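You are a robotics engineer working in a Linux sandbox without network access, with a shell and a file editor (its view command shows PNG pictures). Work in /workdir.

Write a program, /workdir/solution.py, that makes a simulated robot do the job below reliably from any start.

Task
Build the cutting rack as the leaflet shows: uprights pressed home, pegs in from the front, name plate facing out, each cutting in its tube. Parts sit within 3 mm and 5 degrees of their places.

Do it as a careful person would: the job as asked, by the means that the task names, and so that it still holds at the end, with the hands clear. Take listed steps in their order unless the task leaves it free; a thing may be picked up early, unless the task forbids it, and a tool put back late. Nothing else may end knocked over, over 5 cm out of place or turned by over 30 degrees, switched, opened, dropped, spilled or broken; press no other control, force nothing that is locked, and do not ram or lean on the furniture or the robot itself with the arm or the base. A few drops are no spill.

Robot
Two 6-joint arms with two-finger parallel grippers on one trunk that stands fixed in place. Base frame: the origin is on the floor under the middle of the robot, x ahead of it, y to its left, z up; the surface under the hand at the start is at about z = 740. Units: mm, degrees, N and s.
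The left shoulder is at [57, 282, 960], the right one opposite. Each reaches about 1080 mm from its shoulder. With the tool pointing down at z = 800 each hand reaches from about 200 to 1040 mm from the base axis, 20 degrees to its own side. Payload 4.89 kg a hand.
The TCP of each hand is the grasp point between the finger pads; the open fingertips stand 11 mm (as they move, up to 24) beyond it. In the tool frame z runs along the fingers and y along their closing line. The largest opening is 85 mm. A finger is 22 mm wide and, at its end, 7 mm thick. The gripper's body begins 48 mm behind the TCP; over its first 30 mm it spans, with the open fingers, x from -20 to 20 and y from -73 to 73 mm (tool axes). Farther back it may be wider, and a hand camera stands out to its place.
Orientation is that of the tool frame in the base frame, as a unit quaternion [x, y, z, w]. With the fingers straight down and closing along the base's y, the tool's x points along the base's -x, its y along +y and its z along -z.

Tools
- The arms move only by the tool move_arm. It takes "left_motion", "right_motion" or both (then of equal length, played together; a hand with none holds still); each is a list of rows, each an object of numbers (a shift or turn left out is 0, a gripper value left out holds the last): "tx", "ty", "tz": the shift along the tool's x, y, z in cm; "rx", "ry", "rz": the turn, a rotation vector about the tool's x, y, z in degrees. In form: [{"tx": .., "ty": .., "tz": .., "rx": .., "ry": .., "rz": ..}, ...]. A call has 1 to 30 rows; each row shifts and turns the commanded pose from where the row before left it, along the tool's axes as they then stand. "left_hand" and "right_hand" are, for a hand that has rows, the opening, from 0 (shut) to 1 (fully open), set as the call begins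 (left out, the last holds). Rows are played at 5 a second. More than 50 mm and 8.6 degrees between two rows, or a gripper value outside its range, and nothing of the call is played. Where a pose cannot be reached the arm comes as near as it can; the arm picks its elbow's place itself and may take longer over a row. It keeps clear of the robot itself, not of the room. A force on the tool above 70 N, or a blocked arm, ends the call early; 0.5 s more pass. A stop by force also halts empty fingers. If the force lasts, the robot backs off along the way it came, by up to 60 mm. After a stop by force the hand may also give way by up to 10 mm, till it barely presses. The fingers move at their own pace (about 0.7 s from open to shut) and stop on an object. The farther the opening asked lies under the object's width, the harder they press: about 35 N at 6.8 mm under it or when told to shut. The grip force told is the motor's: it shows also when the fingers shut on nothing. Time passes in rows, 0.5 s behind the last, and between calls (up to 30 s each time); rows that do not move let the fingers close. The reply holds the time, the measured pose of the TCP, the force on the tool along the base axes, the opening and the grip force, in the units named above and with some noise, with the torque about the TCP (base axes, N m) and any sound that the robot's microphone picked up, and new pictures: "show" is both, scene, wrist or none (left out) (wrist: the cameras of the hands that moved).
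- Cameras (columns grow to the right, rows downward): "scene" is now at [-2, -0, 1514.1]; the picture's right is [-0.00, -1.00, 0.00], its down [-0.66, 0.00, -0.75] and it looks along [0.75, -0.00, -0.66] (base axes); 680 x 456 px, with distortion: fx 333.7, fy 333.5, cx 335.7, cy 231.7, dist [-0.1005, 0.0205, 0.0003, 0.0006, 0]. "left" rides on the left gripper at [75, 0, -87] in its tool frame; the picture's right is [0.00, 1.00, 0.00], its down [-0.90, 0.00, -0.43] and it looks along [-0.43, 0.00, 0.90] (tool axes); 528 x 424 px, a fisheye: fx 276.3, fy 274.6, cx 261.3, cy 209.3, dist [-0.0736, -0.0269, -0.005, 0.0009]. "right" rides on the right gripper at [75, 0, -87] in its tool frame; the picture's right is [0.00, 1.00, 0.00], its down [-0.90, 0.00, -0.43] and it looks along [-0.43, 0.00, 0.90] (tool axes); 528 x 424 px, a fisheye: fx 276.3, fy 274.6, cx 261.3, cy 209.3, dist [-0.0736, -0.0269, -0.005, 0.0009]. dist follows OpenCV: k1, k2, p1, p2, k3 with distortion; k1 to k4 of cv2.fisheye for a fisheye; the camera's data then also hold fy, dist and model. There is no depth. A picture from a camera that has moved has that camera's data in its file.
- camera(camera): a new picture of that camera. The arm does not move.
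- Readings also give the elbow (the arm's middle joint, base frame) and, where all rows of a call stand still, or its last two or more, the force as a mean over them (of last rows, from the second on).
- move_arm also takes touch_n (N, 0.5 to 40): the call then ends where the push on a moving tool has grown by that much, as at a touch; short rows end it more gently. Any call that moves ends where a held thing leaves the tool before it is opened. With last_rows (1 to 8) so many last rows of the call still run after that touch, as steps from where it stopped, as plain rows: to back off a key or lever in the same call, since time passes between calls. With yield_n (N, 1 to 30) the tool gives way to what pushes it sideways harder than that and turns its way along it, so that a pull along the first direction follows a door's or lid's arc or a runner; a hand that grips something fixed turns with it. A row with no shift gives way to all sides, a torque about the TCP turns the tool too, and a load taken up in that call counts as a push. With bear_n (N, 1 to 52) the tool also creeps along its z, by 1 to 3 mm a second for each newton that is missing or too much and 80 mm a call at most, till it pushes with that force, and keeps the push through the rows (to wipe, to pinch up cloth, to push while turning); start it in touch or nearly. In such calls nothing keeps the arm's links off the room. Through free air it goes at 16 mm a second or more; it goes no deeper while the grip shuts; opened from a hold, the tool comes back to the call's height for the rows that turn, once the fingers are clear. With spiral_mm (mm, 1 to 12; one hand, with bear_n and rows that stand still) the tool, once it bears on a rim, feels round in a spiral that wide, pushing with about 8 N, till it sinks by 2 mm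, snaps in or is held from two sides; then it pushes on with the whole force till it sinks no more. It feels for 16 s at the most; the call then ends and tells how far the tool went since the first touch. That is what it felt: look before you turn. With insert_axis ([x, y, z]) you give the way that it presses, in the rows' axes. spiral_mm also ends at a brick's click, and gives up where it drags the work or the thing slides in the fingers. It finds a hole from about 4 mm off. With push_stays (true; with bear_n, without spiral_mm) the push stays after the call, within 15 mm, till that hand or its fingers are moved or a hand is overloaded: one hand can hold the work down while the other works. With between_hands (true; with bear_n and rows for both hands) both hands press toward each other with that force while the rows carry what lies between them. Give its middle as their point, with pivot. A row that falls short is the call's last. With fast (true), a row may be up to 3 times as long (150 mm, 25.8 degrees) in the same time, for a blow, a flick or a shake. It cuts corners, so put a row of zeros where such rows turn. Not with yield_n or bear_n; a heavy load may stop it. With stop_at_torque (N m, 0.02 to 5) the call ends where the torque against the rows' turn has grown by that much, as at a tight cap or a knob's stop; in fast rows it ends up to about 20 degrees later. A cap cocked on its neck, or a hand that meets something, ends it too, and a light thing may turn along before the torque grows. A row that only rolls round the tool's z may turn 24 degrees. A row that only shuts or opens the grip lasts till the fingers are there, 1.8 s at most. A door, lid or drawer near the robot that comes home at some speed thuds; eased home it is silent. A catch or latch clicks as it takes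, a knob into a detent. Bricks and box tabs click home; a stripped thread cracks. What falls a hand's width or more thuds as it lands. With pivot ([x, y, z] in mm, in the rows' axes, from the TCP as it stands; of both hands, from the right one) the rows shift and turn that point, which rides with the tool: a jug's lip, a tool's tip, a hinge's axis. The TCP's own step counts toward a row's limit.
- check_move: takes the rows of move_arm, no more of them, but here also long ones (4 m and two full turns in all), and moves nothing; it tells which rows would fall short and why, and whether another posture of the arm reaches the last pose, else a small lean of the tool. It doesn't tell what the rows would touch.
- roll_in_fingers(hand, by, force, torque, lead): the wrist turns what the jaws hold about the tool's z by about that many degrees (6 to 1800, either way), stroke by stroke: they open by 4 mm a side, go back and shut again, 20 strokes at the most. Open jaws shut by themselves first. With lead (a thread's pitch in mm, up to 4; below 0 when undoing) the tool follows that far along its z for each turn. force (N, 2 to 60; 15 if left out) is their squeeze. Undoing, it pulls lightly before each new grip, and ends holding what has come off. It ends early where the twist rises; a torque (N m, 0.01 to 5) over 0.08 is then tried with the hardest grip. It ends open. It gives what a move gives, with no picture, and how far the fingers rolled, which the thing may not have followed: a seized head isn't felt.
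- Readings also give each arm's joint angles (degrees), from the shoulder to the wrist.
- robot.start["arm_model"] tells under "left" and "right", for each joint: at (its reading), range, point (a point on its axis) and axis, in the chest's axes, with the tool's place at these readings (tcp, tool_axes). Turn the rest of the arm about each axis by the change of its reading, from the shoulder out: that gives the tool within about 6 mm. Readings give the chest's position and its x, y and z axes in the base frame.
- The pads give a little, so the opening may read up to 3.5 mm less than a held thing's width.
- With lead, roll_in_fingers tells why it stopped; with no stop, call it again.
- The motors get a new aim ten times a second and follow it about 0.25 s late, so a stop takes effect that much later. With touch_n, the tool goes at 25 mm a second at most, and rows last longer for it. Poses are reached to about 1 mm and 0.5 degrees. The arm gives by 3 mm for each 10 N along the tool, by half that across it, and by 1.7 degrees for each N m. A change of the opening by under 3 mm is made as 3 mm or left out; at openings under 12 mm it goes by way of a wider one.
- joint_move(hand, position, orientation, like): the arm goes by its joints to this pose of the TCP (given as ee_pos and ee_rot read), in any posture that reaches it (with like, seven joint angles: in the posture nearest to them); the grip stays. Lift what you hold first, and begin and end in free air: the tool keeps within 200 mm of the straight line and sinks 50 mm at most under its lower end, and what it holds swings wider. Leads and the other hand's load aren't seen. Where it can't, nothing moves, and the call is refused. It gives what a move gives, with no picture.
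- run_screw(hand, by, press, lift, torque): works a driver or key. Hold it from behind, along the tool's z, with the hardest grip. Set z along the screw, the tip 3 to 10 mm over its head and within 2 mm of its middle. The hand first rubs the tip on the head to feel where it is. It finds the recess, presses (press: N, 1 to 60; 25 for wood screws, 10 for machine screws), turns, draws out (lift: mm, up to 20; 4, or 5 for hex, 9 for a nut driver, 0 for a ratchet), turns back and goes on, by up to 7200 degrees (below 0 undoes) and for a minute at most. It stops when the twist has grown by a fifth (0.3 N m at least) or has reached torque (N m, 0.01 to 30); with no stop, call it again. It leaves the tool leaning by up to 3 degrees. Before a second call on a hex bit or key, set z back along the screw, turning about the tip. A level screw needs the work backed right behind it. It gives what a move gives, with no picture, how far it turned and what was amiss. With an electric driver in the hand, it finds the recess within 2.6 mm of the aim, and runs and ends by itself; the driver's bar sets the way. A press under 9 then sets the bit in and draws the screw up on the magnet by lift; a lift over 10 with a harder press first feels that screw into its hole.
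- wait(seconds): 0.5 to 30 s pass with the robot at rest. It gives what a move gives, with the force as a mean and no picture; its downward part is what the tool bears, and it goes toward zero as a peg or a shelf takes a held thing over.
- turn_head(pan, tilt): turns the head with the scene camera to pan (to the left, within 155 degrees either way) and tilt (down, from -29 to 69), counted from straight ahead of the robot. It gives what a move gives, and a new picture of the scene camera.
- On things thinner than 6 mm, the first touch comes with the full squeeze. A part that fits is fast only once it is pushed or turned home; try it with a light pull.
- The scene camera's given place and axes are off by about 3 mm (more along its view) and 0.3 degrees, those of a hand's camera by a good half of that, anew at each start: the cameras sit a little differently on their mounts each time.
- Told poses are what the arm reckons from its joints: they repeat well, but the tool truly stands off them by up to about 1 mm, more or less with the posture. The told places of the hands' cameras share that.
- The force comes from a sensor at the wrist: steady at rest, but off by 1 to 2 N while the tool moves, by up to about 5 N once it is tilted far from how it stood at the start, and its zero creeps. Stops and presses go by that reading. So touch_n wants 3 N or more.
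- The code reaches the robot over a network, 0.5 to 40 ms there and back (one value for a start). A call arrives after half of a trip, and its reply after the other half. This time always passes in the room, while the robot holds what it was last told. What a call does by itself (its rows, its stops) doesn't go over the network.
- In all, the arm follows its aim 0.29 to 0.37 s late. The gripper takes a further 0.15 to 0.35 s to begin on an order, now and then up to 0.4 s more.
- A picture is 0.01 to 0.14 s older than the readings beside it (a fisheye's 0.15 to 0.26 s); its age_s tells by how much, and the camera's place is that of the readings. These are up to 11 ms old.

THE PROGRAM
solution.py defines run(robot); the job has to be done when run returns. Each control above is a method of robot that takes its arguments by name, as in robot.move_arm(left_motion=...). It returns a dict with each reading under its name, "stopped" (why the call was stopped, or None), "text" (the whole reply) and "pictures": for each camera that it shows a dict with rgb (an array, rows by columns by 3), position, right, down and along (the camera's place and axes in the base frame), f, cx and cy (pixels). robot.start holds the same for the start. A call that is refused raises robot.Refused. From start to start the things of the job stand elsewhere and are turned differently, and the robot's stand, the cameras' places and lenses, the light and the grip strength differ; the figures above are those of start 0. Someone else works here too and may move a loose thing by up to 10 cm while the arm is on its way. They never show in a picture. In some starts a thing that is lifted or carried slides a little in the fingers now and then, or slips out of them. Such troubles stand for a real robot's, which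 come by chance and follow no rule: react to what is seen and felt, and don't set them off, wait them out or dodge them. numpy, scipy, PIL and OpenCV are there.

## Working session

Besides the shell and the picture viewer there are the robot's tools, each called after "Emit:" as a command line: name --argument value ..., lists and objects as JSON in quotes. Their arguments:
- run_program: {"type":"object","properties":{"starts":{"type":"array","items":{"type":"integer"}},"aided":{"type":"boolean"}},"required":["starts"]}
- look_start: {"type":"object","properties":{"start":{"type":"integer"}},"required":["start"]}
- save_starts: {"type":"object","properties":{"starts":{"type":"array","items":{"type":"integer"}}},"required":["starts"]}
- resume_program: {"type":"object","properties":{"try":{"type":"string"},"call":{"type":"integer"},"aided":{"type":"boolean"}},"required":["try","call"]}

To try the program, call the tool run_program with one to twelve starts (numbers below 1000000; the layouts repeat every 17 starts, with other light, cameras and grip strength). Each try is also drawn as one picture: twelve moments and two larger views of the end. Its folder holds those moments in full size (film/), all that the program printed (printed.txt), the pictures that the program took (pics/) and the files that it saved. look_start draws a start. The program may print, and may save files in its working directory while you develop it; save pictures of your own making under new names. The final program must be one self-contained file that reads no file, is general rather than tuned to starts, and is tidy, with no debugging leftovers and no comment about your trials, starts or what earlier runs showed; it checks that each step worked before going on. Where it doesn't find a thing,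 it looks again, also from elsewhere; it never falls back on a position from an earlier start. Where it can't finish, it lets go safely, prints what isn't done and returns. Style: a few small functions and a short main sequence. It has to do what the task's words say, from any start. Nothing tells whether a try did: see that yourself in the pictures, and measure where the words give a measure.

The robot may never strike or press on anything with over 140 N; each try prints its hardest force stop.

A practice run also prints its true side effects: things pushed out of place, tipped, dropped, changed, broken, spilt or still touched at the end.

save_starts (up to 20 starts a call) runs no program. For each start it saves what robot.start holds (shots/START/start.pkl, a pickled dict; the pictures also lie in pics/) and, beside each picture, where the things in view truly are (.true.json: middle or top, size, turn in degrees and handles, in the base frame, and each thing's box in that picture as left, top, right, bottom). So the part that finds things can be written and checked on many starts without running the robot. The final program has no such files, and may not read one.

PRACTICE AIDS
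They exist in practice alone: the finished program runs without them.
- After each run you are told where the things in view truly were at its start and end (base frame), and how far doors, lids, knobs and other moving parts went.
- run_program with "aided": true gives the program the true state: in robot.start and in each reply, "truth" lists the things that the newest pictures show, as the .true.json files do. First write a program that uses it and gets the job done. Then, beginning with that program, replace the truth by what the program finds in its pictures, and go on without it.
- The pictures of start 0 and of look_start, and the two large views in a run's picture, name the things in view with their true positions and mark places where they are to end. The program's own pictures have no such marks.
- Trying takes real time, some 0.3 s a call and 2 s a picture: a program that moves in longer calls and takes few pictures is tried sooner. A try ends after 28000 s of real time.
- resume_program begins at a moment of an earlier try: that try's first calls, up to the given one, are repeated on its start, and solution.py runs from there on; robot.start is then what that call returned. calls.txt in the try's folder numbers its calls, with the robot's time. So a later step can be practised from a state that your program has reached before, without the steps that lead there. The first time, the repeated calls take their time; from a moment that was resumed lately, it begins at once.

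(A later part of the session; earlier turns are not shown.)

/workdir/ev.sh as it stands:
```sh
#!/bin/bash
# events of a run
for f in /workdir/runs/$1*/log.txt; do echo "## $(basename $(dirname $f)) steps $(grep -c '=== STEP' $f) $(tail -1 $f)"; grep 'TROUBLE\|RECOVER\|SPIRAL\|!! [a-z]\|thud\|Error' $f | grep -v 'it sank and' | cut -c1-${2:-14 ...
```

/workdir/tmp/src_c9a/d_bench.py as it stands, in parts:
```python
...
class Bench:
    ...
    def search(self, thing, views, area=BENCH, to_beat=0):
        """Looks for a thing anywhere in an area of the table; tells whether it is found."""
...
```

Emit:
run_program --starts '[204,205,206,207,208,209,210,211,212]'

```text
start 204: the program ran to its end; ended at 1250 s after 803 calls; force stops 0; side effects: none; picture: runs/045_start204/film.png
truly, at the start (base frame, mm): rack base middle [846.0, 56.0, 756.0], turned -93.0 degrees; locking peg middle [785.0, 388.0, 749.0], turned -107.0 degrees; locking peg middle [818.0, 463.0, 749.0], turned -63.0 degrees; dark rail middle [720.0, 54.0, 756.0], turned -93.0 degrees; green rail middle [988.0, 46.0, 756.0], turned -90.0 degrees; rooting tube middle [751.0, 315.0, 808.0], turned -90.0 degrees; pothos cutting middle [818.0, -329.0, 812.0], turned -107.0 degrees; rooting tube middle [806.0, 316.0, 808.0], turned -90.0 degrees; inch plant cutting middle [1016.0, 459.0, 812.0], turned -85.0 degrees; rooting tube middle [861.0, 316.0, 808.0], turned -90.0 degrees; coleus cutting middle [896.0, 447.0, 812.0], turned -85.0 degrees; rooting tube middle [745.0, -208.0, 808.0], turned -94.0 degrees; pothos cutting middle [933.0, -363.0, 812.0], turned -107.0 degrees; rooting tube middle [800.0, -212.0, 808.0], turned -94.0 degrees; inch plant cutting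 middle [956.0, 453.0, 812.0], turned -85.0 degrees; rooting tube middle [854.0, -215.0, 808.0], turned -94.0 degrees
truly, at the end (base frame, mm): rack base middle [846.0, 56.0, 756.0], turned -93.0 degrees; locking peg middle [856.0, 231.0, 851.0], turned -92.0 degrees; locking peg middle [841.0, -119.0, 851.0], turned -93.0 degrees; dark rail middle [851.0, 56.0, 793.0], turned -92.0 degrees; green rail middle [851.0, 56.0, 838.0], turned -93.0 degrees; rooting tube middle [851.0, 81.0, 807.0], turned -92.0 degrees; pothos cutting middle [857.0, 187.0, 864.0], turned -93.0 degrees; rooting tube middle [854.0, 133.0, 807.0], turned -92.0 degrees; inch plant cutting middle [854.0, 134.0, 864.0], turned -92.0 degrees; rooting tube middle [856.0, 186.0, 807.0], turned -93.0 degrees; coleus cutting middle [845.0, -74.0, 864.0], turned -93.0 degrees; rooting tube middle [845.0, -74.0, 807.0], turned -92.0 degrees; pothos cutting middle [849.0, 29.0, 864.0], turned -93.0 degrees; rooting tube middle [847.0, -23.0, 807.0], turned -92.0 degrees; inch plant cutting middle [846.0, -22.0, 864.0], turned -93.0 degrees; rooting tube middle [849.0, 30.0, 807.0], turned -101.0 degrees
The cutting is not where it was; trying again
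The rack is built.

start 205: the program ran to its end; ended at 1256 s after 759 calls; force stops 0; side effects: none; picture: runs/045_start205/film.png
truly, at the start (base frame, mm): rack base middle [811.0, 62.0, 756.0], turned -95.0 degrees; locking peg middle [744.0, 402.0, 749.0], turned 42.0 degrees; locking peg middle [656.0, 381.0, 749.0], turned -87.0 degrees; dark rail middle [705.0, 62.0, 756.0], turned -90.0 degrees; green rail middle [977.0, 16.0, 756.0], turned -94.0 degrees; rooting tube middle [654.0, 314.0, 808.0], turned -89.0 degrees; pothos cutting middle [751.0, -376.0, 812.0], turned -70.0 degrees; rooting tube middle [709.0, 315.0, 808.0], turned -89.0 degrees; inch plant cutting middle [947.0, 463.0, 812.0], turned -70.0 degrees; rooting tube middle [764.0, 316.0, 808.0], turned -89.0 degrees; coleus cutting middle [834.0, 422.0, 812.0], turned -70.0 degrees; rooting tube middle [663.0, -206.0, 808.0], turned -94.0 degrees; pothos cutting middle [863.0, -334.0, 812.0], turned -70.0 degrees; rooting tube middle [718.0, -210.0, 808.0], turned -94.0 degrees; inch plant cutting middle [890.0, 442.0, 812.0], turned -70.0 degrees; rooting tube middle [773.0, -215.0, 808.0], turned -94.0 degrees
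truly, at the end (base frame, mm): rack base middle [811.0, 62.0, 756.0], turned -95.0 degrees; locking peg middle [829.0, 236.0, 851.0], turned -95.0 degrees; locking peg middle [798.0, -113.0, 851.0], turned -95.0 degrees; dark rail middle [816.0, 61.0, 793.0], turned -95.0 degrees; green rail middle [816.0, 61.0, 838.0], turned -95.0 degrees; rooting tube middle [818.0, 87.0, 807.0], turned -101.0 degrees; pothos cutting middle [827.0, 191.0, 864.0], turned -95.0 degrees; rooting tube middle [822.0, 139.0, 807.0], turned -94.0 degrees; inch plant cutting middle [823.0, 140.0, 864.0], turned -95.0 degrees; rooting tube middle [827.0, 191.0, 807.0], turned -95.0 degrees; coleus cutting middle [804.0, -68.0, 864.0], turned -95.0 degrees; rooting tube middle [804.0, -68.0, 807.0], turned -95.0 degrees; pothos cutting middle [813.0, 34.0, 864.0], turned -95.0 degrees; rooting tube middle [809.0, -17.0, 807.0], turned -94.0 degrees; inch plant cutting middle [810.0, -18.0, 864.0], turned -96.0 degrees; rooting tube middle [813.0, 35.0, 807.0], turned -95.0 degrees
A move ended early: stopped in row 4 (right hand): the held thing left the tool; the commanded pose is now the measured one; trying again
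The rack is built.

start 206: the program ran to its end; ended at 1145 s after 713 calls; force stops 0; side effects: none; picture: runs/045_start206/film.png
truly, at the start (base frame, mm): rack base middle [852.0, 7.0, 756.0], turned -83.0 degrees; locking peg middle [698.0, 351.0, 749.0], turned -116.0 degrees; locking peg middle [806.0, 465.0, 749.0], turned -60.0 degrees; dark rail middle [728.0, 11.0, 756.0], turned -95.0 degrees; green rail middle [992.0, -19.0, 756.0], turned -89.0 degrees; rooting tube middle [708.0, 263.0, 808.0], turned -90.0 degrees; pothos cutting middle [809.0, -419.0, 812.0], turned -83.0 degrees; rooting tube middle [763.0, 264.0, 808.0], turned -90.0 degrees; inch plant cutting middle [979.0, 358.0, 812.0], turned -92.0 degrees; rooting tube middle [818.0, 264.0, 808.0], turned -90.0 degrees; coleus cutting middle [859.0, 362.0, 812.0], turned -92.0 degrees; rooting tube middle [716.0, -268.0, 808.0], turned -92.0 degrees; pothos cutting middle [928.0, -404.0, 812.0], turned -83.0 degrees; rooting tube middle [771.0, -270.0, 808.0], turned -92.0 degrees; inch plant cutting middle [919.0, 360.0, 812.0], turned -92.0 degrees; rooting tube middle [826.0, -272.0, 808.0], turned -92.0 degrees
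truly, at the end (base frame, mm): rack base middle [852.0, 7.0, 756.0], turned -83.0 degrees; locking peg middle [833.0, 181.0, 851.0], turned -82.0 degrees; locking peg middle [875.0, -166.0, 851.0], turned -83.0 degrees; dark rail middle [857.0, 7.0, 793.0], turned -83.0 degrees; green rail middle [857.0, 7.0, 838.0], turned -83.0 degrees; rooting tube middle [854.0, 33.0, 807.0], turned -83.0 degrees; pothos cutting middle [841.0, 137.0, 864.0], turned -83.0 degrees; rooting tube middle [848.0, 84.0, 807.0], turned -83.0 degrees; inch plant cutting middle [848.0, 85.0, 864.0], turned -84.0 degrees; rooting tube middle [842.0, 137.0, 807.0], turned -83.0 degrees; coleus cutting middle [872.0, -121.0, 864.0], turned -84.0 degrees; rooting tube middle [872.0, -121.0, 807.0], turned -83.0 degrees; pothos cutting middle [859.0, -20.0, 864.0], turned -83.0 degrees; rooting tube middle [866.0, -70.0, 807.0], turned -83.0 degrees; inch plant cutting middle [866.0, -69.0, 864.0], turned -83.0 degrees; rooting tube middle [860.0, -19.0, 807.0], turned -83.0 degrees
The rack is built.

start 207: the program ran to its end; ended at 1116 s after 748 calls; force stops 0; side effects: none; picture: runs/045_start207/film.png
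truly, at the start (base frame, mm): rack base middle [770.0, 9.0, 756.0], turned -93.0 degrees; locking peg middle [605.0, 325.0, 749.0], turned 62.0 degrees; locking peg middle [603.0, 419.0, 749.0], turned -72.0 degrees; dark rail middle [659.0, 10.0, 756.0], turned -89.0 degrees; green rail middle [929.0, -6.0, 756.0], turned -96.0 degrees; rooting tube middle [681.0, 267.0, 808.0], turned -91.0 degrees; pothos cutting middle [820.0, -364.0, 812.0], turned -111.0 degrees; rooting tube middle [736.0, 266.0, 808.0], turned -91.0 degrees; inch plant cutting middle [841.0, 369.0, 812.0], turned -118.0 degrees; rooting tube middle [791.0, 266.0, 808.0], turned -91.0 degrees; coleus cutting middle [735.0, 425.0, 812.0], turned -118.0 degrees; rooting tube middle [616.0, -263.0, 808.0], turned -86.0 degrees; pothos cutting middle [932.0, -407.0, 812.0], turned -111.0 degrees; rooting tube middle [671.0, -260.0, 808.0], turned -86.0 degrees; inch plant cutting middle [788.0, 397.0, 812.0], turned -118.0 degrees; rooting tube middle [726.0, -256.0, 808.0], turned -86.0 degrees
truly, at the end (base frame, mm): rack base middle [770.0, 9.0, 756.0], turned -93.0 degrees; locking peg middle [780.0, 184.0, 851.0], turned -92.0 degrees; locking peg middle [764.0, -166.0, 851.0], turned -92.0 degrees; dark rail middle [775.0, 9.0, 793.0], turned -93.0 degrees; green rail middle [775.0, 9.0, 838.0], turned -93.0 degrees; rooting tube middle [777.0, 34.0, 807.0], turned -92.0 degrees; pothos cutting middle [780.0, 139.0, 864.0], turned -93.0 degrees; rooting tube middle [779.0, 86.0, 807.0], turned -92.0 degrees; inch plant cutting middle [780.0, 86.0, 864.0], turned -93.0 degrees; rooting tube middle [781.0, 139.0, 807.0], turned -93.0 degrees; coleus cutting middle [769.0, -122.0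, 864.0], turned -93.0 degrees; rooting tube middle [769.0, -121.0, 807.0], turned -93.0 degrees; pothos cutting middle [773.0, -18.0, 864.0], turned -93.0 degrees; rooting tube middle [772.0, -69.0, 807.0], turned -93.0 degrees; inch plant cutting middle [771.0, -69.0, 864.0], turned -93.0 degrees; rooting tube middle [773.0, -17.0, 807.0], turned -93.0 degrees
The rack is built.

start 208: the program ran to its end; ended at 1128 s after 741 calls; force stops 0; side effects: none; picture: runs/045_start208/film.png
truly, at the start (base frame, mm): rack base middle [779.0, 85.0, 756.0], turned -90.0 degrees; locking peg middle [617.0, 441.0, 749.0], turned -91.0 degrees; locking peg middle [606.0, 504.0, 749.0], turned -37.0 degrees; dark rail middle [655.0, 90.0, 756.0], turned -91.0 degrees; green rail middle [882.0, 107.0, 756.0], turned -90.0 degrees; rooting tube middle [629.0, 357.0, 808.0], turned -88.0 degrees; pothos cutting middle [715.0, -334.0, 812.0], turned -58.0 degrees; rooting tube middle [684.0, 359.0, 808.0], turned -88.0 degrees; inch plant cutting middle [832.0, 533.0, 812.0], turned -71.0 degrees; rooting tube middle [739.0, 361.0, 808.0], turned -88.0 degrees; coleus cutting middle [719.0, 493.0, 812.0], turned -71.0 degrees; rooting tube middle [620.0, -164.0, 808.0], turned -91.0 degrees; pothos cutting middle [816.0, -270.0, 812.0], turned -58.0 degrees; rooting tube middle [675.0, -166.0, 808.0], turned -91.0 degrees; inch plant cutting middle [776.0, 513.0, 812.0], turned -71.0 degrees; rooting tube middle [730.0, -167.0, 808.0], turned -91.0 degrees
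truly, at the end (base frame, mm): rack base middle [779.0, 85.0, 756.0], turned -90.0 degrees; locking peg middle [782.0, 260.0, 851.0], turned -90.0 degrees; locking peg middle [781.0, -90.0, 851.0], turned -90.0 degrees; dark rail middle [784.0, 85.0, 793.0], turned -90.0 degrees; green rail middle [784.0, 85.0, 838.0], turned -90.0 degrees; rooting tube middle [784.0, -45.0, 807.0], turned -89.0 degrees; pothos cutting middle [784.0, 215.0, 864.0], turned -90.0 degrees; rooting tube middle [784.0, 162.0, 807.0], turned -90.0 degrees; inch plant cutting middle [832.0, 533.0, 812.0], turned -71.0 degrees; rooting tube middle [784.0, 214.0, 807.0], turned -90.0 degrees; coleus cutting middle [784.0, -44.0, 864.0], turned -89.0 degrees; rooting tube middle [785.0, 7.0, 807.0], turned -90.0 degrees; pothos cutting middle [783.0, 59.0, 864.0], turned -90.0 degrees; rooting tube middle [784.0, 59.0, 807.0], turned -90.0 degrees; inch plant cutting middle [775.0, 513.0, 812.0], turned -71.0 degrees; rooting tube middle [784.0, 110.0, 807.0], turned -90.0 degrees
The peg is not where it was; trying again
The cutting is not seen in its place; trying again
Giving up: a cutting has fallen. Not in place: 3 x cutting

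start 209: the program ran to its end; ended at 1092 s after 708 calls; force stops 0; side effects: none; picture: runs/045_start209/film.png
truly, at the start (base frame, mm): rack base middle [771.0, 163.0, 756.0], turned -92.0 degrees; locking peg middle [621.0, 490.0, 749.0], turned -91.0 degrees; locking peg middle [597.0, 560.0, 749.0], turned -66.0 degrees; dark rail middle [672.0, 149.0, 756.0], turned -91.0 degrees; green rail middle [880.0, 150.0, 756.0], turned -90.0 degrees; rooting tube middle [615.0, 415.0, 808.0], turned -89.0 degrees; pothos cutting middle [789.0, -209.0, 812.0], turned -90.0 degrees; rooting tube middle [670.0, 416.0, 808.0], turned -89.0 degrees; inch plant cutting middle [818.0, 515.0, 812.0], turned -102.0 degrees; rooting tube middle [725.0, 418.0, 808.0], turned -89.0 degrees; coleus cutting middle [701.0, 541.0, 812.0], turned -102.0 degrees; rooting tube middle [617.0, -118.0, 808.0], turned -86.0 degrees; pothos cutting middle [909.0, -210.0, 812.0], turned -90.0 degrees; rooting tube middle [672.0, -114.0, 808.0], turned -86.0 degrees; inch plant cutting middle [760.0, 528.0, 812.0], turned -102.0 degrees; rooting tube middle [727.0, -110.0, 808.0], turned -86.0 degrees
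truly, at the end (base frame, mm): rack base middle [771.0, 163.0, 756.0], turned -92.0 degrees; locking peg middle [781.0, 337.0, 851.0], turned -92.0 degrees; locking peg middle [767.0, -13.0, 851.0], turned -92.0 degrees; dark rail middle [776.0, 163.0, 793.0], turned -92.0 degrees; green rail middle [776.0, 162.0, 838.0], turned -92.0 degrees; rooting tube middle [777.0, 188.0, 807.0], turned -92.0 degrees; pothos cutting middle [782.0, 293.0, 864.0], turned -93.0 degrees; rooting tube middle [779.0, 241.0, 807.0], turned -97.0 degrees; inch plant cutting middle [779.0, 241.0, 864.0], turned -92.0 degrees; rooting tube middle [782.0, 292.0, 807.0], turned -88.0 degrees; coleus cutting middle [771.0, 33.0, 864.0], turned -93.0 degrees; rooting tube middle [771.0, 33.0, 807.0], turned -98.0 degrees; pothos cutting middle [775.0, 136.0, 864.0], turned -92.0 degrees; rooting tube middle [773.0, 85.0, 807.0], turned -92.0 degrees; inch plant cutting middle [773.0, 85.0, 864.0], turned -92.0 degrees; rooting tube middle [775.0, 136.0, 807.0], turned -92.0 degrees
The rack is built.

start 210: the program ran to its end; ended at 1217 s after 771 calls; force stops 0; side effects: none; picture: runs/045_start210/film.png
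truly, at the start (base frame, mm): rack base middle [875.0, 95.0, 756.0], turned -91.0 degrees; locking peg middle [697.0, 421.0, 749.0], turned -114.0 degrees; locking peg middle [745.0, 538.0, 749.0], turned -99.0 degrees; dark rail middle [739.0, 101.0, 756.0], turned -100.0 degrees; green rail middle [991.0, 91.0, 756.0], turned -89.0 degrees; rooting tube middle [798.0, 380.0, 808.0], turned -93.0 degrees; pothos cutting middle [794.0, -255.0, 812.0], turned -103.0 degrees; rooting tube middle [853.0, 377.0, 808.0], turned -93.0 degrees; inch plant cutting middle [984.0, 476.0, 812.0], turned -111.0 degrees; rooting tube middle [908.0, 374.0, 808.0], turned -93.0 degrees; coleus cutting middle [872.0, 519.0, 812.0], turned -111.0 degrees; rooting tube middle [730.0, -165.0, 808.0], turned -90.0 degrees; pothos cutting middle [911.0, -281.0, 812.0], turned -103.0 degrees; rooting tube middle [785.0, -165.0, 808.0], turned -90.0 degrees; inch plant cutting middle [928.0, 497.0, 812.0], turned -111.0 degrees; rooting tube middle [840.0, -165.0, 808.0], turned -90.0 degrees
truly, at the end (base frame, mm): rack base middle [875.0, 95.0, 756.0], turned -91.0 degrees; locking peg middle [880.0, 270.0, 851.0], turned -91.0 degrees; locking peg middle [876.0, -80.0, 851.0], turned -91.0 degrees; dark rail middle [880.0, 95.0, 793.0], turned -91.0 degrees; green rail middle [880.0, 95.0, 838.0], turned -91.0 degrees; rooting tube middle [880.0, 121.0, 807.0], turned -90.0 degrees; pothos cutting middle [881.0, 224.0, 864.0], turned -91.0 degrees; rooting tube middle [881.0, 173.0, 807.0], turned -90.0 degrees; inch plant cutting middle [881.0, 173.0, 864.0], turned -91.0 degrees; rooting tube middle [881.0, 225.0, 807.0], turned -90.0 degrees; coleus cutting middle [878.0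, -34.0, 864.0], turned -90.0 degrees; rooting tube middle [878.0, -34.0, 807.0], turned -90.0 degrees; pothos cutting middle [879.0, 70.0, 864.0], turned -88.0 degrees; rooting tube middle [880.0, 18.0, 807.0], turned -91.0 degrees; inch plant cutting middle [879.0, 18.0, 864.0], turned -90.0 degrees; rooting tube middle [879.0, 69.0, 807.0], turned -91.0 degrees
The rack is built.

start 211: the program ran to its end; ended at 1066 s after 729 calls; force stops 0; side effects: none; picture: runs/045_start211/film.png
truly, at the start (base frame, mm): rack base middle [788.0, 146.0, 756.0], turned -92.0 degrees; locking peg middle [692.0, 514.0, 749.0], turned -95.0 degrees; locking peg middle [673.0, 587.0, 749.0], turned 75.0 degrees; dark rail middle [679.0, 143.0, 756.0], turned -90.0 degrees; green rail middle [918.0, 142.0, 756.0], turned -100.0 degrees; rooting tube middle [688.0, 418.0, 808.0], turned -88.0 degrees; pothos cutting middle [736.0, -247.0, 812.0], turned -89.0 degrees; rooting tube middle [743.0, 420.0, 808.0], turned -88.0 degrees; inch plant cutting middle [909.0, 519.0, 812.0], turned -114.0 degrees; rooting tube middle [798.0, 422.0, 808.0], turned -88.0 degrees; coleus cutting middle [800.0, 568.0, 812.0], turned -114.0 degrees; rooting tube middle [674.0, -119.0, 808.0], turned -90.0 degrees; pothos cutting middle [856.0, -244.0, 812.0], turned -89.0 degrees; rooting tube middle [729.0, -119.0, 808.0], turned -90.0 degrees; inch plant cutting middle [854.0, 543.0, 812.0], turned -114.0 degrees; rooting tube middle [784.0, -119.0, 808.0], turned -90.0 degrees
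truly, at the end (base frame, mm): rack base middle [788.0, 146.0, 756.0], turned -92.0 degrees; locking peg middle [798.0, 320.0, 851.0], turned -92.0 degrees; locking peg middle [784.0, -29.0, 851.0], turned -92.0 degrees; dark rail middle [793.0, 146.0, 793.0], turned -92.0 degrees; green rail middle [793.0, 146.0, 838.0], turned -92.0 degrees; rooting tube middle [794.0, 171.0, 807.0], turned -93.0 degrees; pothos cutting middle [798.0, 276.0, 864.0], turned -92.0 degrees; rooting tube middle [796.0, 224.0, 807.0], turned -92.0 degrees; inch plant cutting middle [796.0, 224.0, 864.0], turned -92.0 degrees; rooting tube middle [798.0, 275.0, 807.0], turned -92.0 degrees; coleus cutting middle [789.0, 16.0, 864.0], turned -92.0 degrees; rooting tube middle [788.0, 16.0, 807.0], turned -92.0 degrees; pothos cutting middle [792.0, 119.0, 864.0], turned -93.0 degrees; rooting tube middle [790.0, 68.0, 807.0], turned -92.0 degrees; inch plant cutting middle [790.0, 68.0, 864.0], turned -92.0 degrees; rooting tube middle [792.0, 120.0, 807.0], turned -92.0 degrees
The rack is built.

start 212: the program ran to its end; ended at 1203 s after 767 calls; force stops 0; side effects: rack shoot broken; picture: runs/045_start212/film.png
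truly, at the start (base frame, mm): rack base middle [866.0, -14.0, 756.0], turned -92.0 degrees; locking peg middle [698.0, 347.0, 749.0], turned -110.0 degrees; locking peg middle [732.0, 450.0, 749.0], turned -112.0 degrees; dark rail middle [715.0, 2.0, 756.0], turned -87.0 degrees; green rail middle [972.0, -9.0, 756.0], turned -85.0 degrees; rooting tube middle [760.0, 267.0, 808.0], turned -93.0 degrees; pothos cutting middle [879.0, -355.0, 812.0], turned -101.0 degrees; rooting tube middle [815.0, 264.0, 808.0], turned -93.0 degrees; inch plant cutting middle [941.0, 431.0, 812.0], turned -55.0 degrees; rooting tube middle [870.0, 261.0, 808.0], turned -93.0 degrees; coleus cutting middle [843.0, 363.0, 812.0], turned -55.0 degrees; rooting tube middle [730.0, -265.0, 808.0], turned -90.0 degrees; pothos cutting middle [997.0, -378.0, 812.0], turned -101.0 degrees; rooting tube middle [785.0, -265.0, 808.0], turned -90.0 degrees; inch plant cutting middle [892.0, 397.0, 812.0], turned -55.0 degrees; rooting tube middle [840.0, -265.0, 808.0], turned -90.0 degrees
truly, at the end (base frame, mm): rack base middle [866.0, -14.0, 756.0], turned -92.0 degrees; locking peg middle [874.0, 160.0, 851.0], turned -92.0 degrees; locking peg middle [861.0, -189.0, 851.0], turned -92.0 degrees; dark rail middle [870.0, -15.0, 793.0], turned -92.0 degrees; green rail middle [870.0, -15.0, 838.0], turned -92.0 degrees; rooting tube middle [865.0, -144.0, 807.0], turned -92.0 degrees; pothos cutting middle [875.0, 115.0, 864.0], turned -92.0 degrees; rooting tube middle [874.0, 63.0, 807.0], turned -92.0 degrees; inch plant cutting middle [874.0, 64.0, 864.0], turned -92.0 degrees; rooting tube middle [876.0, 115.0, 807.0], turned -92.0 degrees; coleus cutting middle [865.0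, -144.0, 864.0], turned -92.0 degrees; rooting tube middle [867.0, -92.0, 807.0], turned -93.0 degrees; pothos cutting middle [869.0, -41.0, 864.0], turned -92.0 degrees; rooting tube middle [869.0, -40.0, 807.0], turned -92.0 degrees; inch plant cutting middle [867.0, -92.0, 864.0], turned -92.0 degrees; rooting tube middle [871.0, 12.0, 807.0], turned -92.0 degrees
The rack is built.
```

```bash
cd /workdir; ./ev.sh 045 | head -90
```

```text
## 045_start204 steps 19 [803|1250] END real 1778
[582|875] TROUBLE in pick : the cutting is not where it was
[582|875] RECOVER cutting
[588|890] RECOVERED tube 846.6 -25.0 868.1 / 0.64 -0.25 -2.82
## 045_start205 steps 19 [759|1256] END real 1737
[208|325]   !! stopped in row 4 (right hand): the held thing left the tool; the commanded pose is now the measured one | []
[208|325] TROUBLE in travel : a move ended early: stopped in row 4 (right hand): the held thing left the tool; the commanded pose is now the
[208|325] RECOVER green rail
[228|373] RECOVERED None 980.7 10.5 752.0 / -0.00 0.00 -4.10
## 045_start206 steps 19 [713|1145] END real 1619
## 045_start207 steps 19 [748|1116] END real 1660
## 045_start208 steps 17 [741|1128] END real 1615
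[325|439] TROUBLE in pick : the peg is not where it was
[325|439] RECOVER peg
[342|460] RECOVERED None 659.5 553.1 741.1 / -1.12 -1.11 55.07
[735|1117] TROUBLE in place : the cutting is not seen in its place
[735|1117] RECOVER cutting
[740|1122] TROUBLE in recover : a cutting has fallen
## 045_start209 steps 19 [708|1092] END real 1649
## 045_start210 steps 19 [771|1217] END real 1772
## 045_start211 steps 19 [729|1066] END real 1670
[692|1010]   !! stopped in row 1 (left hand): the held thing left the tool; the commanded pose is now the measured one | []
## 045_start212 steps 19 [767|1202] END real 1743
[647|1009]   !! stopped in row 1 (right hand): the held thing left the tool; the commanded pose is now the measured one | []
```

```bash
cd /workdir && sed -n '/=== STEP 13 /,$p' runs/045_start212/log.txt | grep -v 'block sup\|base sup\|tube sup' | sed -e 's/|[0-9]*\]//' -e 's/  */ /g' | head -130 | cut -c1-150
```

```text
[542 === STEP 13 cutting (resume call 542) real 1289
[542 PICK cutting coleus [841.4 361.3 815. ] left cost 12.5 w 28 o 42 at [-2.4 6.7 27.1] z [0.47, -0.33, -0.82] yaw -35 spare 248
[545 l grip 42.0 -> 41.7 0.1 F [2.0, -1.0, 0.7] 
[547 fit365 v547 cutting sup 0.59 d 0.1 -0.2 0.1 / 0.12 0.06 -0.00
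[549 l move touch_n=6 err [0.3 0.6 0.3] -0.40yaw F [2.5, -1.2, 1.1] T-0.06 41.7 
[551 fit367 v551 cutting sup 0.62 d 0.0 0.1 -0.1 / 0.02 0.07 -0.01
[553 l grip 26.3 -> 26.7 0.1 F [2.9, -1.0, 0.8] 
[557 l move touch_n=25 err [-0.1 -0.2 -0.4] 0.00yaw F [2.2, -0.6, 0.1] T-0.08 26.7 
[559 fit368 v559 cutting HELD sup 0.64 d 0.0 -0.0 0.0 / 0.01 -0.02 -0.00
[559 fit369 v559 cutting HELD sup 0.69 d -0.0 -0.1 -1.0 / -0.01 0.02 -0.00
[559 fit370 v559 cutting HELD sup 0.68 d 0.0 -0.1 -0.0 / -0.01 0.03 -0.00
[559 PLACE cutting [ 864.4 -143.8 866.9]
[562 fit371 v562 cutting HELD sup 0.69 d 0.0 0.0 0.0 / 0.00 -0.01 0.00
[562 fit372 v562 cutting HELD sup 0.83 d -0.0 0.0 -1.1 / -0.00 0.07 0.00
[562 fit373 v562 cutting HELD sup 0.83 d 0.0 0.0 0.0 / -0.00 0.06 0.00
[563 l move touch_n=12 err [ 0.2 -0.3 0.5] -0.18yaw F [2.8, -2.4, -0.4] T-0.15 26.7 
[565 l move touch_n=5 err [0.1 0.3 0.1] 0.00yaw F [2.7, -2.5, 0.6] T-0.15 26.7 
[567 fit376 v567 cutting HELD sup 0.61 d -0.0 -0.0 -0.0 / 0.00 0.01 -0.00
[567 fit377 v567 cutting HELD sup 0.83 d -0.0 -0.0 -2.0 / -0.00 0.04 0.00
[567 fit378 v567 cutting HELD sup 0.81 d -0.0 -0.0 -0.0 / -0.00 0.03 0.00
[568 l grip 42.0 -> 42.0 0.1 F [2.7, -2.7, 0.1] 
[571 fit382 v571 cutting sup 0.66 d -0.3 -0.4 0.2 / 0.06 -0.10 -0.00
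[571 === STEP 14 cutting (resume call 571) real 1363
[571 PICK cutting pothos [ 876.9 -354.4 815. ] right cost 10.5 w 28 o 42 at [-1.9 -5.3 27.3] z [0.24, 0.4, -0.88] yaw 59 spare 158
[574 r grip 42.0 -> 41.7 0.1 F [-0.5, -1.5, -0.5] 
[576 fit384 v576 cutting sup 0.65 d -0.0 -0.1 -0.0 / 0.08 -0.00 -0.00
[578 r move touch_n=6 err [ 0.7 -0. 1.1] 0.00yaw F [-0.3, -1.7, -0.2] T0.01 41.7 
[580 fit386 v580 cutting sup 0.41 d -0.0 0.0 0.0 / -0.04 0.00 0.00
[582 r grip 26.3 -> 26.7 0.2 F [0.1, -1.7, -0.2] 
[586 r move touch_n=25 err [ 0.1 -0.1 -0.9] -0.00yaw F [-0.3, -1.2, -1.1] T0.00 26.7 
[588 fit387 v588 cutting HELD sup 0.80 d -0.0 0.1 -0.0 / -0.00 0.01 0.00
[588 fit388 v588 cutting HELD sup 0.74 d -0.0 0.0 -0.4 / -0.00 0.04 0.00
[588 fit389 v588 cutting HELD sup 0.79 d 0.0 0.0 0.0 / -0.00 0.04 0.00
[588 PLACE cutting [875.1 115.2 868.2]
[591 fit390 v591 cutting HELD sup 0.79 d -0.0 0.2 0.0 / -0.01 0.00 0.00
[591 fit391 v591 cutting HELD sup 0.73 d 0.0 -0.0 0.5 / 0.00 -0.02 -0.00
[591 fit392 v591 cutting HELD sup 0.74 d 0.0 0.0 -0.0 / 0.00 -0.02 0.00
[592 r move touch_n=12 err [-0.5 -0.8 0.2] -0.01yaw F [0.2, -1.7, -0.6] T0.03 26.7 
[593 r move touch_n=12 err [0.8 0.6 0.1] -0.01yaw F [-0.3, -1.7, -0.8] T-0.01 26.7 
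[594 r move touch_n=12 err [-0.4 -0.2 -0.4] -0.01yaw F [-0.3, -2.1, -0.8] T0.02 26.7 
[595 r move touch_n=5 err [-0.4 -0.3 -0.2] 0.00yaw F [-0.3, -1.7, -0.1] T0.01 26.7 
[597 fit395 v597 cutting HELD sup 0.61 d -0.0 0.1 -0.1 / -0.01 0.00 0.00
[597 fit396 v597 cutting HELD sup 0.73 d -0.0 0.0 -2.0 / 0.00 0.02 0.00
[597 fit397 v597 cutting HELD sup 0.73 d 0.0 0.0 0.0 / 0.00 0.02 0.00
[598 r grip 42.0 -> 41.7 0.1 F [-0.2, -1.6, -0.5] 
[601 fit401 v601 cutting sup 0.51 d -0.4 0.1 -0.0 / -0.01 -0.08 -0.00
[601 === STEP 15 cutting (resume call 601) real 1434
[601 PICK cutting inch plant [891.2 396.2 815. ] left cost 9.4 w 28 o 42 at [-1.9 5.3 27.3] z [0.38, -0.27, -0.88] yaw -36 spare 176
[604 l grip 42.0 -> 42.0 0.1 F [1.7, -0.4, 0.6] 
[606 fit403 v606 cutting sup 0.50 d 0.1 -0.2 0.1 / 0.06 0.00 0.00
[608 l move touch_n=6 err [ 0.1 -0.2 -0.6] 0.10yaw F [1.1, -0.7, 1.1] T-0.01 42.0 
[610 fit405 v610 cutting sup 0.61 d 0.1 0.1 -0.0 / 0.02 0.05 -0.00
[612 l grip 26.3 -> 26.1 0.9 F [1.7, -0.6, 0.1] 
[616 l move touch_n=25 err [ 0. -0.7 -0.6] 0.00yaw F [1.8, -0.7, -0.4] T-0.07 26.1 
[618 fit406 v618 cutting HELD sup 0.59 d 0.0 0.0 0.0 / 0.00 -0.01 0.00
[618 fit407 v618 cutting HELD sup 0.59 d 0.0 0.0 0.0 / 0.00 -0.04 0.00
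[618 fit408 v618 cutting HELD sup 0.59 d 0.0 0.0 0.0 / 0.00 -0.04 0.00
[618 PLACE cutting [865.9 -92.7 867.2]
[622 fit409 v622 cutting HELD sup 0.69 d 0.0 0.1 0.0 / 0.00 -0.01 0.00
[622 fit410 v622 cutting HELD sup 0.76 d -0.0 0.0 0.2 / 0.00 -0.04 0.00
[622 fit411 v622 cutting HELD sup 0.76 d -0.0 0.0 -0.0 / -0.00 -0.04 0.00
[623 l move touch_n=12 err [-0.6 0.2 -0.7] 0.17yaw F [1.9, -0.9, -0.4] T-0.12 26.1 
[624 l move touch_n=12 err [-0.3 0.2 -0.2] 0.35yaw F [2.3, -1.2, -0.8] T-0.14 26.1 
[625 l move touch_n=5 err [-0. 0.8 0.4] -0.59yaw F [2.2, -1.3, 0.9] T-0.13 26.1 
[627 fit414 v627 cutting HELD sup 0.59 d 0.0 -0.1 0.0 / -0.01 -0.00 -0.00
[627 fit415 v627 cutting HELD sup 0.79 d -0.0 -0.1 -1.7 / -0.01 0.03 -0.00
[627 fit416 v627 cutting HELD sup 0.76 d -0.0 -0.1 -0.1 / -0.01 0.01 -0.00
[628 l grip 42.0 -> 42.0 0.1 F [1.9, -1.5, -0.5] 
[631 fit420 v631 cutting sup 0.63 d -0.2 -0.2 0.1 / 0.04 -0.04 -0.00
[631 === STEP 16 cutting (resume call 631) real 1500
[631 PICK cutting coleus [ 937.6 -365.2 815. ] right cost 6.1 w 28 o 42 at [-0.9 -2.6 27.4] z [0.13, 0.21, -0.97] yaw 59 spare 65
[632 l move err [-2.3 -0.4 -3.7] 0.34yaw F [-0.3, 0.4, -0.6] T0.00 42.0 
[634 r grip 42.0 -> 41.7 0.1 F [-0.3, -0.9, -0.2] 
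[636 fit422 v636 cutting sup 0.63 d 0.1 0.1 0.0 / -0.04 0.00 0.00
[638 r move touch_n=6 err [ 0.1 -0.3 -0.7] -0.13yaw F [-0.1, -1.2, -0.1] T0.02 41.7 
[640 fit424 v640 cutting sup 0.37 d 0.3 0.0 0.0 / -0.05 0.07 -0.00
[642 r grip 26.3 -> 27.3 0.9 F [-0.2, -1.0, -0.3] 
[646 r grip 30.3 -> 30.0 0.1 F [0.1, -1.2, -0.3] 
[647 !! stopped in row 1 (right hand): the held thing left the tool; the commanded pose is now the measured one | []
[647 r grip 25.6 -> 25.2 0.0 F [0.0, -1.1, -0.3] stopped in row 1 (right hand): the held thing left the tool; the commanded pose is now the measured o
[651 r grip 29.6 -> 29.1 0.0 F [-0.2, -1.2, -0.1] 
[652 r grip 24.9 -> 25.2 0.0 F [0.1, -1.0, -0.1] 
[656 r grip 28.9 -> 29.1 0.0 F [-0.3, -1.2, -0.4] 
[657 r grip 24.2 -> 24.9 0.5 F [-0.1, -1.0, -0.3] 
[661 r move touch_n=25 err [-0.2 -0.8 0.2] -0.02yaw F [-0.4, -1.0, -0.8] T-0.02 24.9 
[663 fit425 v663 cutting HELD sup 0.48 d 0.0 -0.0 0.0 / 0.00 0.00 -0.00
[663 fit426 v663 cutting HELD sup 0.61 d -0.0 -0.0 -1.7 / -0.00 0.00 -0.00
[663 fit427 v663 cutting HELD sup 0.65 d -0.0 -0.0 -0.0 / -0.00 -0.01 -0.00
[663 PLACE cutting [869.8 11.8 867.6]
[666 fit428 v666 cutting HELD sup 0.65 d 0.0 -0.1 0.0 / -0.00 -0.00 -0.00
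[666 fit429 v666 cutting HELD sup 0.57 d 0.0 0.0 0.7 / 0.00 -0.02 0.00
[666 fit430 v666 cutting HELD sup 0.61 d -0.0 0.0 0.0 / 0.00 -0.01 0.00
[667 r move touch_n=12 err [ 0.2 -0.8 -0.2] -0.10yaw F [0.1, -1.1, -0.2] T0.01 24.9 
[668 r move touch_n=12 err [ 0.6 -0.1 -0.1] -0.20yaw F [0.2, -1.4, -0.1] T0.02 24.9 
[669 r move touch_n=12 err [-0.6 0.2 0.1] 0.39yaw F [-0.1, -1.1, -0.5] T0.01 24.9 
[670 r move touch_n=12 err [-0.7 0.2 -0. ] -0.03yaw F [0.1, -1.2, -0.5] T0.03 24.9 
[671 r move touch_n=5 err [-0.3 0.5 1.4] 0.00yaw F [-0.3, -1.1, 0.8] T0.00 24.3 
[673 fit433 v673 cutting HELD sup 0.65 d -0.0 0.0 -0.0 / -0.00 0.00 0.00
[673 fit434 v673 cutting HELD sup 0.70 d -0.0 0.0 -0.5 / 0.00 -0.00 0.00
[673 fit435 v673 cutting HELD sup 0.65 d 0.0 0.0 -0.1 / 0.00 -0.01 0.00
[674 r grip 42.0 -> 42.3 0.1 F [-0.4, -1.2, -0.1] 
[677 fit439 v677 cutting sup 0.60 d -0.0 -0.0 -0.0 / 0.05 -0.07 -0.01
[677 === STEP 17 cutting (resume call 677) real 1576
[677 PICK cutting pothos [ 996. -377.1 815. ] right cost 8.4 w 28 o 42 at [-1.4 -3.9 27.3] z [0.19, 0.31, -0.93] yaw 59 spare 22
[679 r grip 42.0 -> 42.3 0.1 F [-0.3, -1.4, 0.0] 
[681 fit441 v681 cutting sup 0.44 d -0.0 0.0 0.0 / 0.02 -0.02 -0.00
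[683 r move touch_n=6 err [0.2 0.3 0.8] 0.36yaw F [-0.3, -1.4, 0.0] T0.01 42.3 
[685 fit443 v685 cutting sup 0.46 d 0.1 0.0 0.0 / -0.01 0.02 -0.00
[687 r grip 26.3 -> 26.7 1.2 F [-0.2, -1.1, -0.2] 
[691 r move touch_n=25 err [-0.1 0. -0.8] -0.00yaw F [-0.2, -1.4, -1.0] T0.00 26.7 
[693 fit444 v693 cutting HELD sup 0.61 d 0.0 -0.1 0.0 / 0.01 0.00 -0.00
[693 fit445 v693 cutting HELD sup 0.82 d 0.0 0.1 -1.2 / -0.00 0.05 0.00
[693 fit446 v693 cutting HELD sup 0.78 d 0.0 0.1 -0.0 / -0.00 0.05 0.00
[693 PLACE cutting [ 878.3 -352.8 815. ]
[696 fit447 v696 cutting HELD sup 0.81 d -0.0 0.2 -0.0 / 0.00 0.01 0.00
[696 fit448 v696 cutting HELD sup 0.81 d -0.0 0.1 -0.0 / 0.00 0.02 0.00
[696 fit449 v696 cutting HELD sup 0.81 d 0.0 0.1 0.0 / 0.00 0.03 0.00
[697 r move touch_n=12 err [-0.7 -0.3 -0. ] -0.05yaw F [-0.2, -1.3, -0.2] T0.02 26.7 
[698 r move touch_n=12 err [0.3 0.2 0.3] -0.05yaw F [-0.1, -1.6, -0.6] T0.04 26.7 
[700 r move touch_n=5 err [ 0. -0.1 0.7] 0.02yaw F [-0.9, -1.6, 1.2] T0.01 26.7 
[702 fit451 v702 cutting HELD sup 0.61 d 0.0 0.1 0.0 / 0.00 -0.00 0.00
[702 fit452 v702 cutting HELD sup 0.87 d -0.0 -0.0 -2.0 / 0.00 -0.00 -0.00
[702 fit453 v702 cutting HELD sup 0.84 d 0.0 -0.0 -0.1 / -0.00 -0.01 -0.00
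[703 r grip 42.0 -> 41.7 0.0 F [-0.5, -1.3, 0.1] 
[706 fit456 v706 cutting sup 0.56 d 0.1 0.0 0.0 / -0.00 0.06 -0.00
[706 PICK cutting pothos [ 878.1 -353.7 815. ] right cost 4.5 w 28 o 42 at [-0.2 -1.3 27.4] z [0.04, 0.11, -0.99] yaw 69 spare 101
[708 r grip 42.0 -> 41.7 0.1 F [0.1, -1.0, -0.4] 
[710 fit458 v710 cutting sup 0.60 d -0.0 -0.0 -0.0 / 0.01 0.02 0.00
[712 r move touch_n=6 err [ 0.3 -0.9 0.5] 0.16yaw F [0.0, -1.1, 0.3] T0.01 41.7 
[714 fit460 v714 cutting sup 0.65 d -0.2 0.0 -0.0 / -0.08 -0.01 0.00
```

```bash
cd /workdir && ls runs/045_start212 | grep -v '^[vfs][0-9_]*.pkl\|^ck' | head; python3 - <<'EOF'
import glob,re
for f in sorted(glob.glob('/workdir/runs/0*/log.txt')):
    out=[];cur=None
    for l in open(f):
        if 'PICK' in l: cur=[] if 'cutting' in l else None; out+= [cur] if cur is not None else []
        if 'PLACE' in l or 'RECOVER' in l: cur=None
        m=re.search(r'grip ([\d.]+) -> ([\d.]+) ([\d.]+)',l)
        if m and cur is not None and float(m[1])<28: cur.append(f"{'' if m[1]=='26.3' else m[1]+'>'}{m[2]}/{m[3]}"+('!' if 'left the' in l else ''))
    if out: print(f[14:-8].replace('start',''),' | '.join(' '.join(c) for c in out))
EOF
```

```text
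calls.txt
film
film.png
log.txt
pics
printed.txt
solution.py
013_0 24.5>20.8/20.1
017_0 27.2/0.9 | 26.8/0.3 25.6>24.4/2.1
018_1 26.3/0.6 | 26.3/0.3 | 26.3/1.1 | 26.9/0.5 | 26.3/0.5 | 26.3/0.5 | 26.9/1.1
018_5 26.0/0.9 | 26.5/0.3 | 26.5/0.0 | 26.5/0.4 | 26.9/1.2 | 26.9/1.1
021_11 26.8/0.8 | 26.8/0.5 | 26.0/0.8 | 26.0/0.6 | 26.4/0.6 | 26.4/0.5 | 26.4/0.9
021_12 26.0/0.7 | 26.0/0.5 | 26.4/0.4 | 26.4/1.3 | 26.8/1.6 | 26.8/1.7
021_13 26.2/1.0 | 25.8/0.8 | 26.2/0.4 |  |  |  |  |  |  | 
021_14 26.5/1.3 | 26.5/0.6 | 26.5/0.8 | 26.5/0.9 | 26.8/0.0 | 26.8/0.6
021_7 26.5/1.2 | 26.8/0.1 25.6>26.0/1.0 | 26.5/0.4 | 26.5/1.0 25.6>25.5/0.8 | 26.8/1.1 | 26.5/0.6
021_8 26.8/0.1 25.6>26.0/0.6 | 26.8/0.5 | 26.4/0.7 | 26.0/0.3 | 26.4/0.6 | 26.8/1.4 | 26.4/1.0
021_9 26.0/0.8 | 26.3/1.3 | 26.3/1.0 | 26.3/1.4 | 26.3/0.8 | 26.9/0.2 | 26.9/1.0
023_11 26.8/0.4 | 27.2/0.1 | 26.0/0.4 | 26.0/0.7 | 26.4/0.5 | 26.4/0.9 | 26.4/1.2
023_13 26.2/0.9 | 26.2/0.9 | 26.2/0.3 | 27.0/0.9 | 27.0/1.0 | 27.0/0.2 25.6>24.3/3.0 | 27.4/1.2
023_15 26.2/1.1 | 26.9/0.1 | 26.2/0.2 | 26.2/0.3 | 26.9/0.2 25.6>25.9/0.8 | 26.2/0.4
023_16 26.4/0.5 | 26.4/0.8 | 26.4/0.3 | 26.4/0.5 | 26.4/0.4 | 26.8/1.1
023_9 26.0/0.5 | 26.3/0.7 | 26.3/0.4 | 26.3/1.2 | 26.3/0.6 | 26.9/1.0 | 26.9/0.5
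024_18 26.0/0.6 | 26.9/0.7 | 26.9/0.1 | 26.0/0.3 25.6>26.0/0.1! 24.9>25.2/0.5 | 26.9/0.8 | 26.9/0.1 25.6>26.0/1.3
024_19 26.0/0.8 | 26.0/0.6 | 26.4/0.5 | 26.4/0.5 25.6>25.6/0.9 | 26.8/0.5 25.6>26.4/2.6! | 26.4/0.8
024_20 26.2/0.9 | 26.2/0.9 | 26.2/0.7 | 27.0/0.8 | 27.0/0.3 | 27.0/0.4
024_21 26.8/0.7 | 26.8/0.5 | 26.4/0.4 | 26.4/0.3 | 26.8/1.0 | 26.8/0.5
024_22 26.8/1.1 | 26.8/0.7 | 25.9/0.9 | 26.4/0.8 | 26.4/0.5 | 26.4/0.3
024_23 26.0/1.1 | 26.0/0.4 | 26.4/0.6 | 26.4/0.3 25.6>25.6/0.6 | 26.8/0.8 | 26.8/0.9 | 26.4/1.1 | 26.8/0.5 | 26.8/0.1
024_24 26.8/0.9 | 26.5/0.8 | 26.8/0.4 | 26.8/1.0 | 25.9/0.6 | 26.5/0.4 | 26.5/0.4 | 26.5/0.5
024_25 27.0/0.6 | 27.4/1.4 | 26.2/0.6 | 26.2/0.7 25.6>25.5/1.4 | 26.2/0.4 | 27.0/1.5 | 27.0/1.1
024_27 26.4/0.5 | 26.4/0.5 | 26.4/1.1 | 26.8/1.2 | 26.8/0.2 | 26.8/1.0 | 26.8/0.0 | 27.2/0.9 | 26.4/0.9
024_29 26.4/1.2 | 26.4/0.7 | 26.4/0.9 | 26.8/0.6 | 26.8/0.7 | 26.8/0.8
045_204 26.0/1.0 |  | 26.4/1.3 | 26.4/0.3 | 26.8/0.9 | 26.4/0.7 | 26.8/1.1 | 26.8/1.3 | 26.4/0.9
045_205 26.6/1.0 | 26.3/1.6 | 26.3/0.9 | 26.6/0.0 | 26.6/0.0 25.6>26.3/1.2 | 26.3/0.6
045_206 26.1/0.7 | 26.1/0.8 | 26.5/0.6 | 26.5/0.4 | 26.9/0.5 | 26.9/0.7
045_207 26.2/0.9 | 25.9/1.0 | 26.2/0.2 | 26.2/1.1 | 26.9/0.5 | 26.9/0.4
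045_208 26.5/1.3 | 26.5/1.4 | 26.5/0.6 | 26.9/0.6
045_209 26.8/0.0 | 26.8/0.1 | 26.0/0.4 25.6>24.4/1.9 | 26.4/0.2 | 26.8/0.1 25.6>26.0/0.7 | 26.4/0.7
045_210 26.0/0.3 | 26.4/0.6 | 26.4/0.8 | 26.4/0.4 | 26.8/1.3 | 26.8/0.0 25.6>26.0/1.3 | 26.4/0.8
045_211 26.7/0.0 25.6>26.1/1.1 | 26.1/0.3 | 26.4/0.6 | 26.4/1.0 | 26.4/0.4 25.6>25.5/0.7 | 26.7/0.6
045_212 26.7/0.1 | 26.7/0.2 | 26.1/0.9 | 27.3/0.9 25.6>25.2/0.0! 24.9>25.2/0.0 24.2>24.9/0.5 | 26.7/1.2 | 26.7/0.1 25.6>26.4/0.3 | 26.4/1.3
```

```bash
cd /workdir && sed -n '/^\[714|/,$p' runs/045_start212/log.txt | grep -v 'block sup\|base sup\|tube sup\|HELD' | sed -e 's/|[0-9]*\]//' -e 's/  */ /g' | head -40 | cut -c1-150; cat > solution.py <<'EOF'
def run(robot):
    for k in range(6):
        r=robot.wait(seconds=0.5); print(r['right_opening'],r['right_grip_force'],r['right_ft_force'])
EOF
```

```text
[714 fit460 v714 cutting sup 0.65 d -0.2 0.0 -0.0 / -0.08 -0.01 0.00
[716 r grip 26.3 -> 26.7 0.1 F [-0.2, -1.0, 0.0] 
[720 r grip 30.3 -> 30.9 0.0 F [-0.3, -1.2, -0.2] 
[721 r grip 25.6 -> 26.4 0.3 F [-0.3, -1.1, 0.0] 
[725 r move touch_n=25 err [-0.4 0.5 0.2] 0.00yaw F [-0.4, -1.2, -0.7] T-0.02 26.1 
[727 PLACE cutting [867.9 -40.2 867.4]
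[731 r move touch_n=12 err [-0. 0.2 -0.2] 0.13yaw F [0.0, -0.7, -0.3] T-0.02 26.1 
[732 r move touch_n=5 err [ 0. -0. 0.1] 0.07yaw F [-0.1, -0.8, 1.3] T-0.01 26.1 
[735 r grip 42.0 -> 42.0 0.1 F [0.1, -0.9, -0.2] 
[738 fit475 v738 cutting sup 0.64 d -0.4 -0.1 -0.0 / 0.02 -0.13 0.00
[738 === STEP 18 cutting (resume call 738) real 1685
[738 PICK cutting inch plant [940.6 429.9 815. ] left cost 4.6 w 28 o 42 at [-0.5 2.7 27.4] z [0.17, -0.17, -0.97] yaw -45 spare 71
[741 l grip 42.0 -> 42.0 0.1 F [1.1, 0.0, 0.7] 
[743 fit477 v743 cutting sup 0.61 d 0.1 -0.2 0.1 / 0.05 0.02 -0.00
[745 l move touch_n=6 err [ 0.4 -0.2 -0.1] -0.14yaw F [0.1, -0.2, 0.4] T0.00 42.0 
[747 fit479 v747 cutting sup 0.75 d 0.2 -0.0 0.0 / 0.06 0.06 0.00
[749 l grip 26.3 -> 26.4 1.3 F [0.9, 0.0, 0.4] 
[753 l move touch_n=25 err [-0.1 1.5 0.2] 0.00yaw F [0.6, -0.3, -1.2] T-0.02 26.4 
[755 PLACE cutting [872.6 63.4 867.9]
[759 l move touch_n=12 err [ 0.3 0. -0.2] -0.01yaw F [1.0, -0.4, -0.4] T-0.03 26.4 
[760 l move touch_n=5 err [0.4 0.5 1.3] 0.00yaw F [0.2, -0.7, 0.3] T-0.01 26.4 
[763 l grip 42.0 -> 42.3 0.1 F [0.7, -0.3, -0.4] 
[766 fit494 v766 cutting sup 0.75 d -0.1 0.1 -0.0 / -0.01 -0.04 -0.00
[767 END real 1743
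```

Emit:
resume_program --try "045_start212" --call 642

```text
start 212: the program ran to its end; ended at 1008 s after 6 calls; force stops 0; side effects: rack shoot is still touched; picture: runs/046_start212/film.png
truly, at the start (base frame, mm): rack base middle [866.0, -14.0, 756.0], turned -92.0 degrees; locking peg middle [698.0, 347.0, 749.0], turned -110.0 degrees; locking peg middle [732.0, 450.0, 749.0], turned -112.0 degrees; dark rail middle [715.0, 2.0, 756.0], turned -87.0 degrees; green rail middle [972.0, -9.0, 756.0], turned -85.0 degrees; rooting tube middle [760.0, 267.0, 808.0], turned -93.0 degrees; pothos cutting middle [879.0, -355.0, 812.0], turned -101.0 degrees; rooting tube middle [815.0, 264.0, 808.0], turned -93.0 degrees; inch plant cutting middle [941.0, 431.0, 812.0], turned -55.0 degrees; rooting tube middle [870.0, 261.0, 808.0], turned -93.0 degrees; coleus cutting middle [843.0, 363.0, 812.0], turned -55.0 degrees; rooting tube middle [730.0, -265.0, 808.0], turned -90.0 degrees; pothos cutting middle [997.0, -378.0, 812.0], turned -101.0 degrees; rooting tube middle [785.0, -265.0, 808.0], turned -90.0 degrees; inch plant cutting middle [892.0, 397.0, 812.0], turned -55.0 degrees; rooting tube middle [840.0, -265.0, 808.0], turned -90.0 degrees
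truly, at the end (base frame, mm): rack base middle [866.0, -14.0, 756.0], turned -92.0 degrees; locking peg middle [874.0, 160.0, 851.0], turned -92.0 degrees; locking peg middle [861.0, -189.0, 851.0], turned -92.0 degrees; dark rail middle [870.0, -15.0, 793.0], turned -92.0 degrees; green rail middle [870.0, -15.0, 838.0], turned -92.0 degrees; rooting tube middle [865.0, -144.0, 807.0], turned -92.0 degrees; pothos cutting middle [875.0, 115.0, 864.0], turned -92.0 degrees; rooting tube middle [874.0, 63.0, 807.0], turned -92.0 degrees; inch plant cutting middle [941.0, 431.0, 812.0], turned -55.0 degrees; rooting tube middle [876.0, 115.0, 807.0], turned -92.0 degrees; coleus cutting middle [865.0, -144.0, 864.0], turned -92.0 degrees; rooting tube middle [867.0, -92.0, 807.0], turned -93.0 degrees; pothos cutting middle [997.0, -378.0, 812.0], turned -101.0 degrees; rooting tube middle [869.0, -40.0, 807.0], turned -92.0 degrees; inch plant cutting middle [867.0, -92.0, 864.0], turned -92.0 degrees; rooting tube middle [871.0, 12.0, 807.0], turned -92.0 degrees
27.3 0.3 [0.0, -1.1, -0.2]
27.3 0.6 [0.0, -1.1, -0.3]
27.3 0.6 [-0.1, -1.0, -0.6]
27.3 0.5 [-0.2, -1.3, -0.4]
27.3 0.1 [0.0, -1.2, -0.3]
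27.3 0.3 [0.0, -1.2, -0.5]
```

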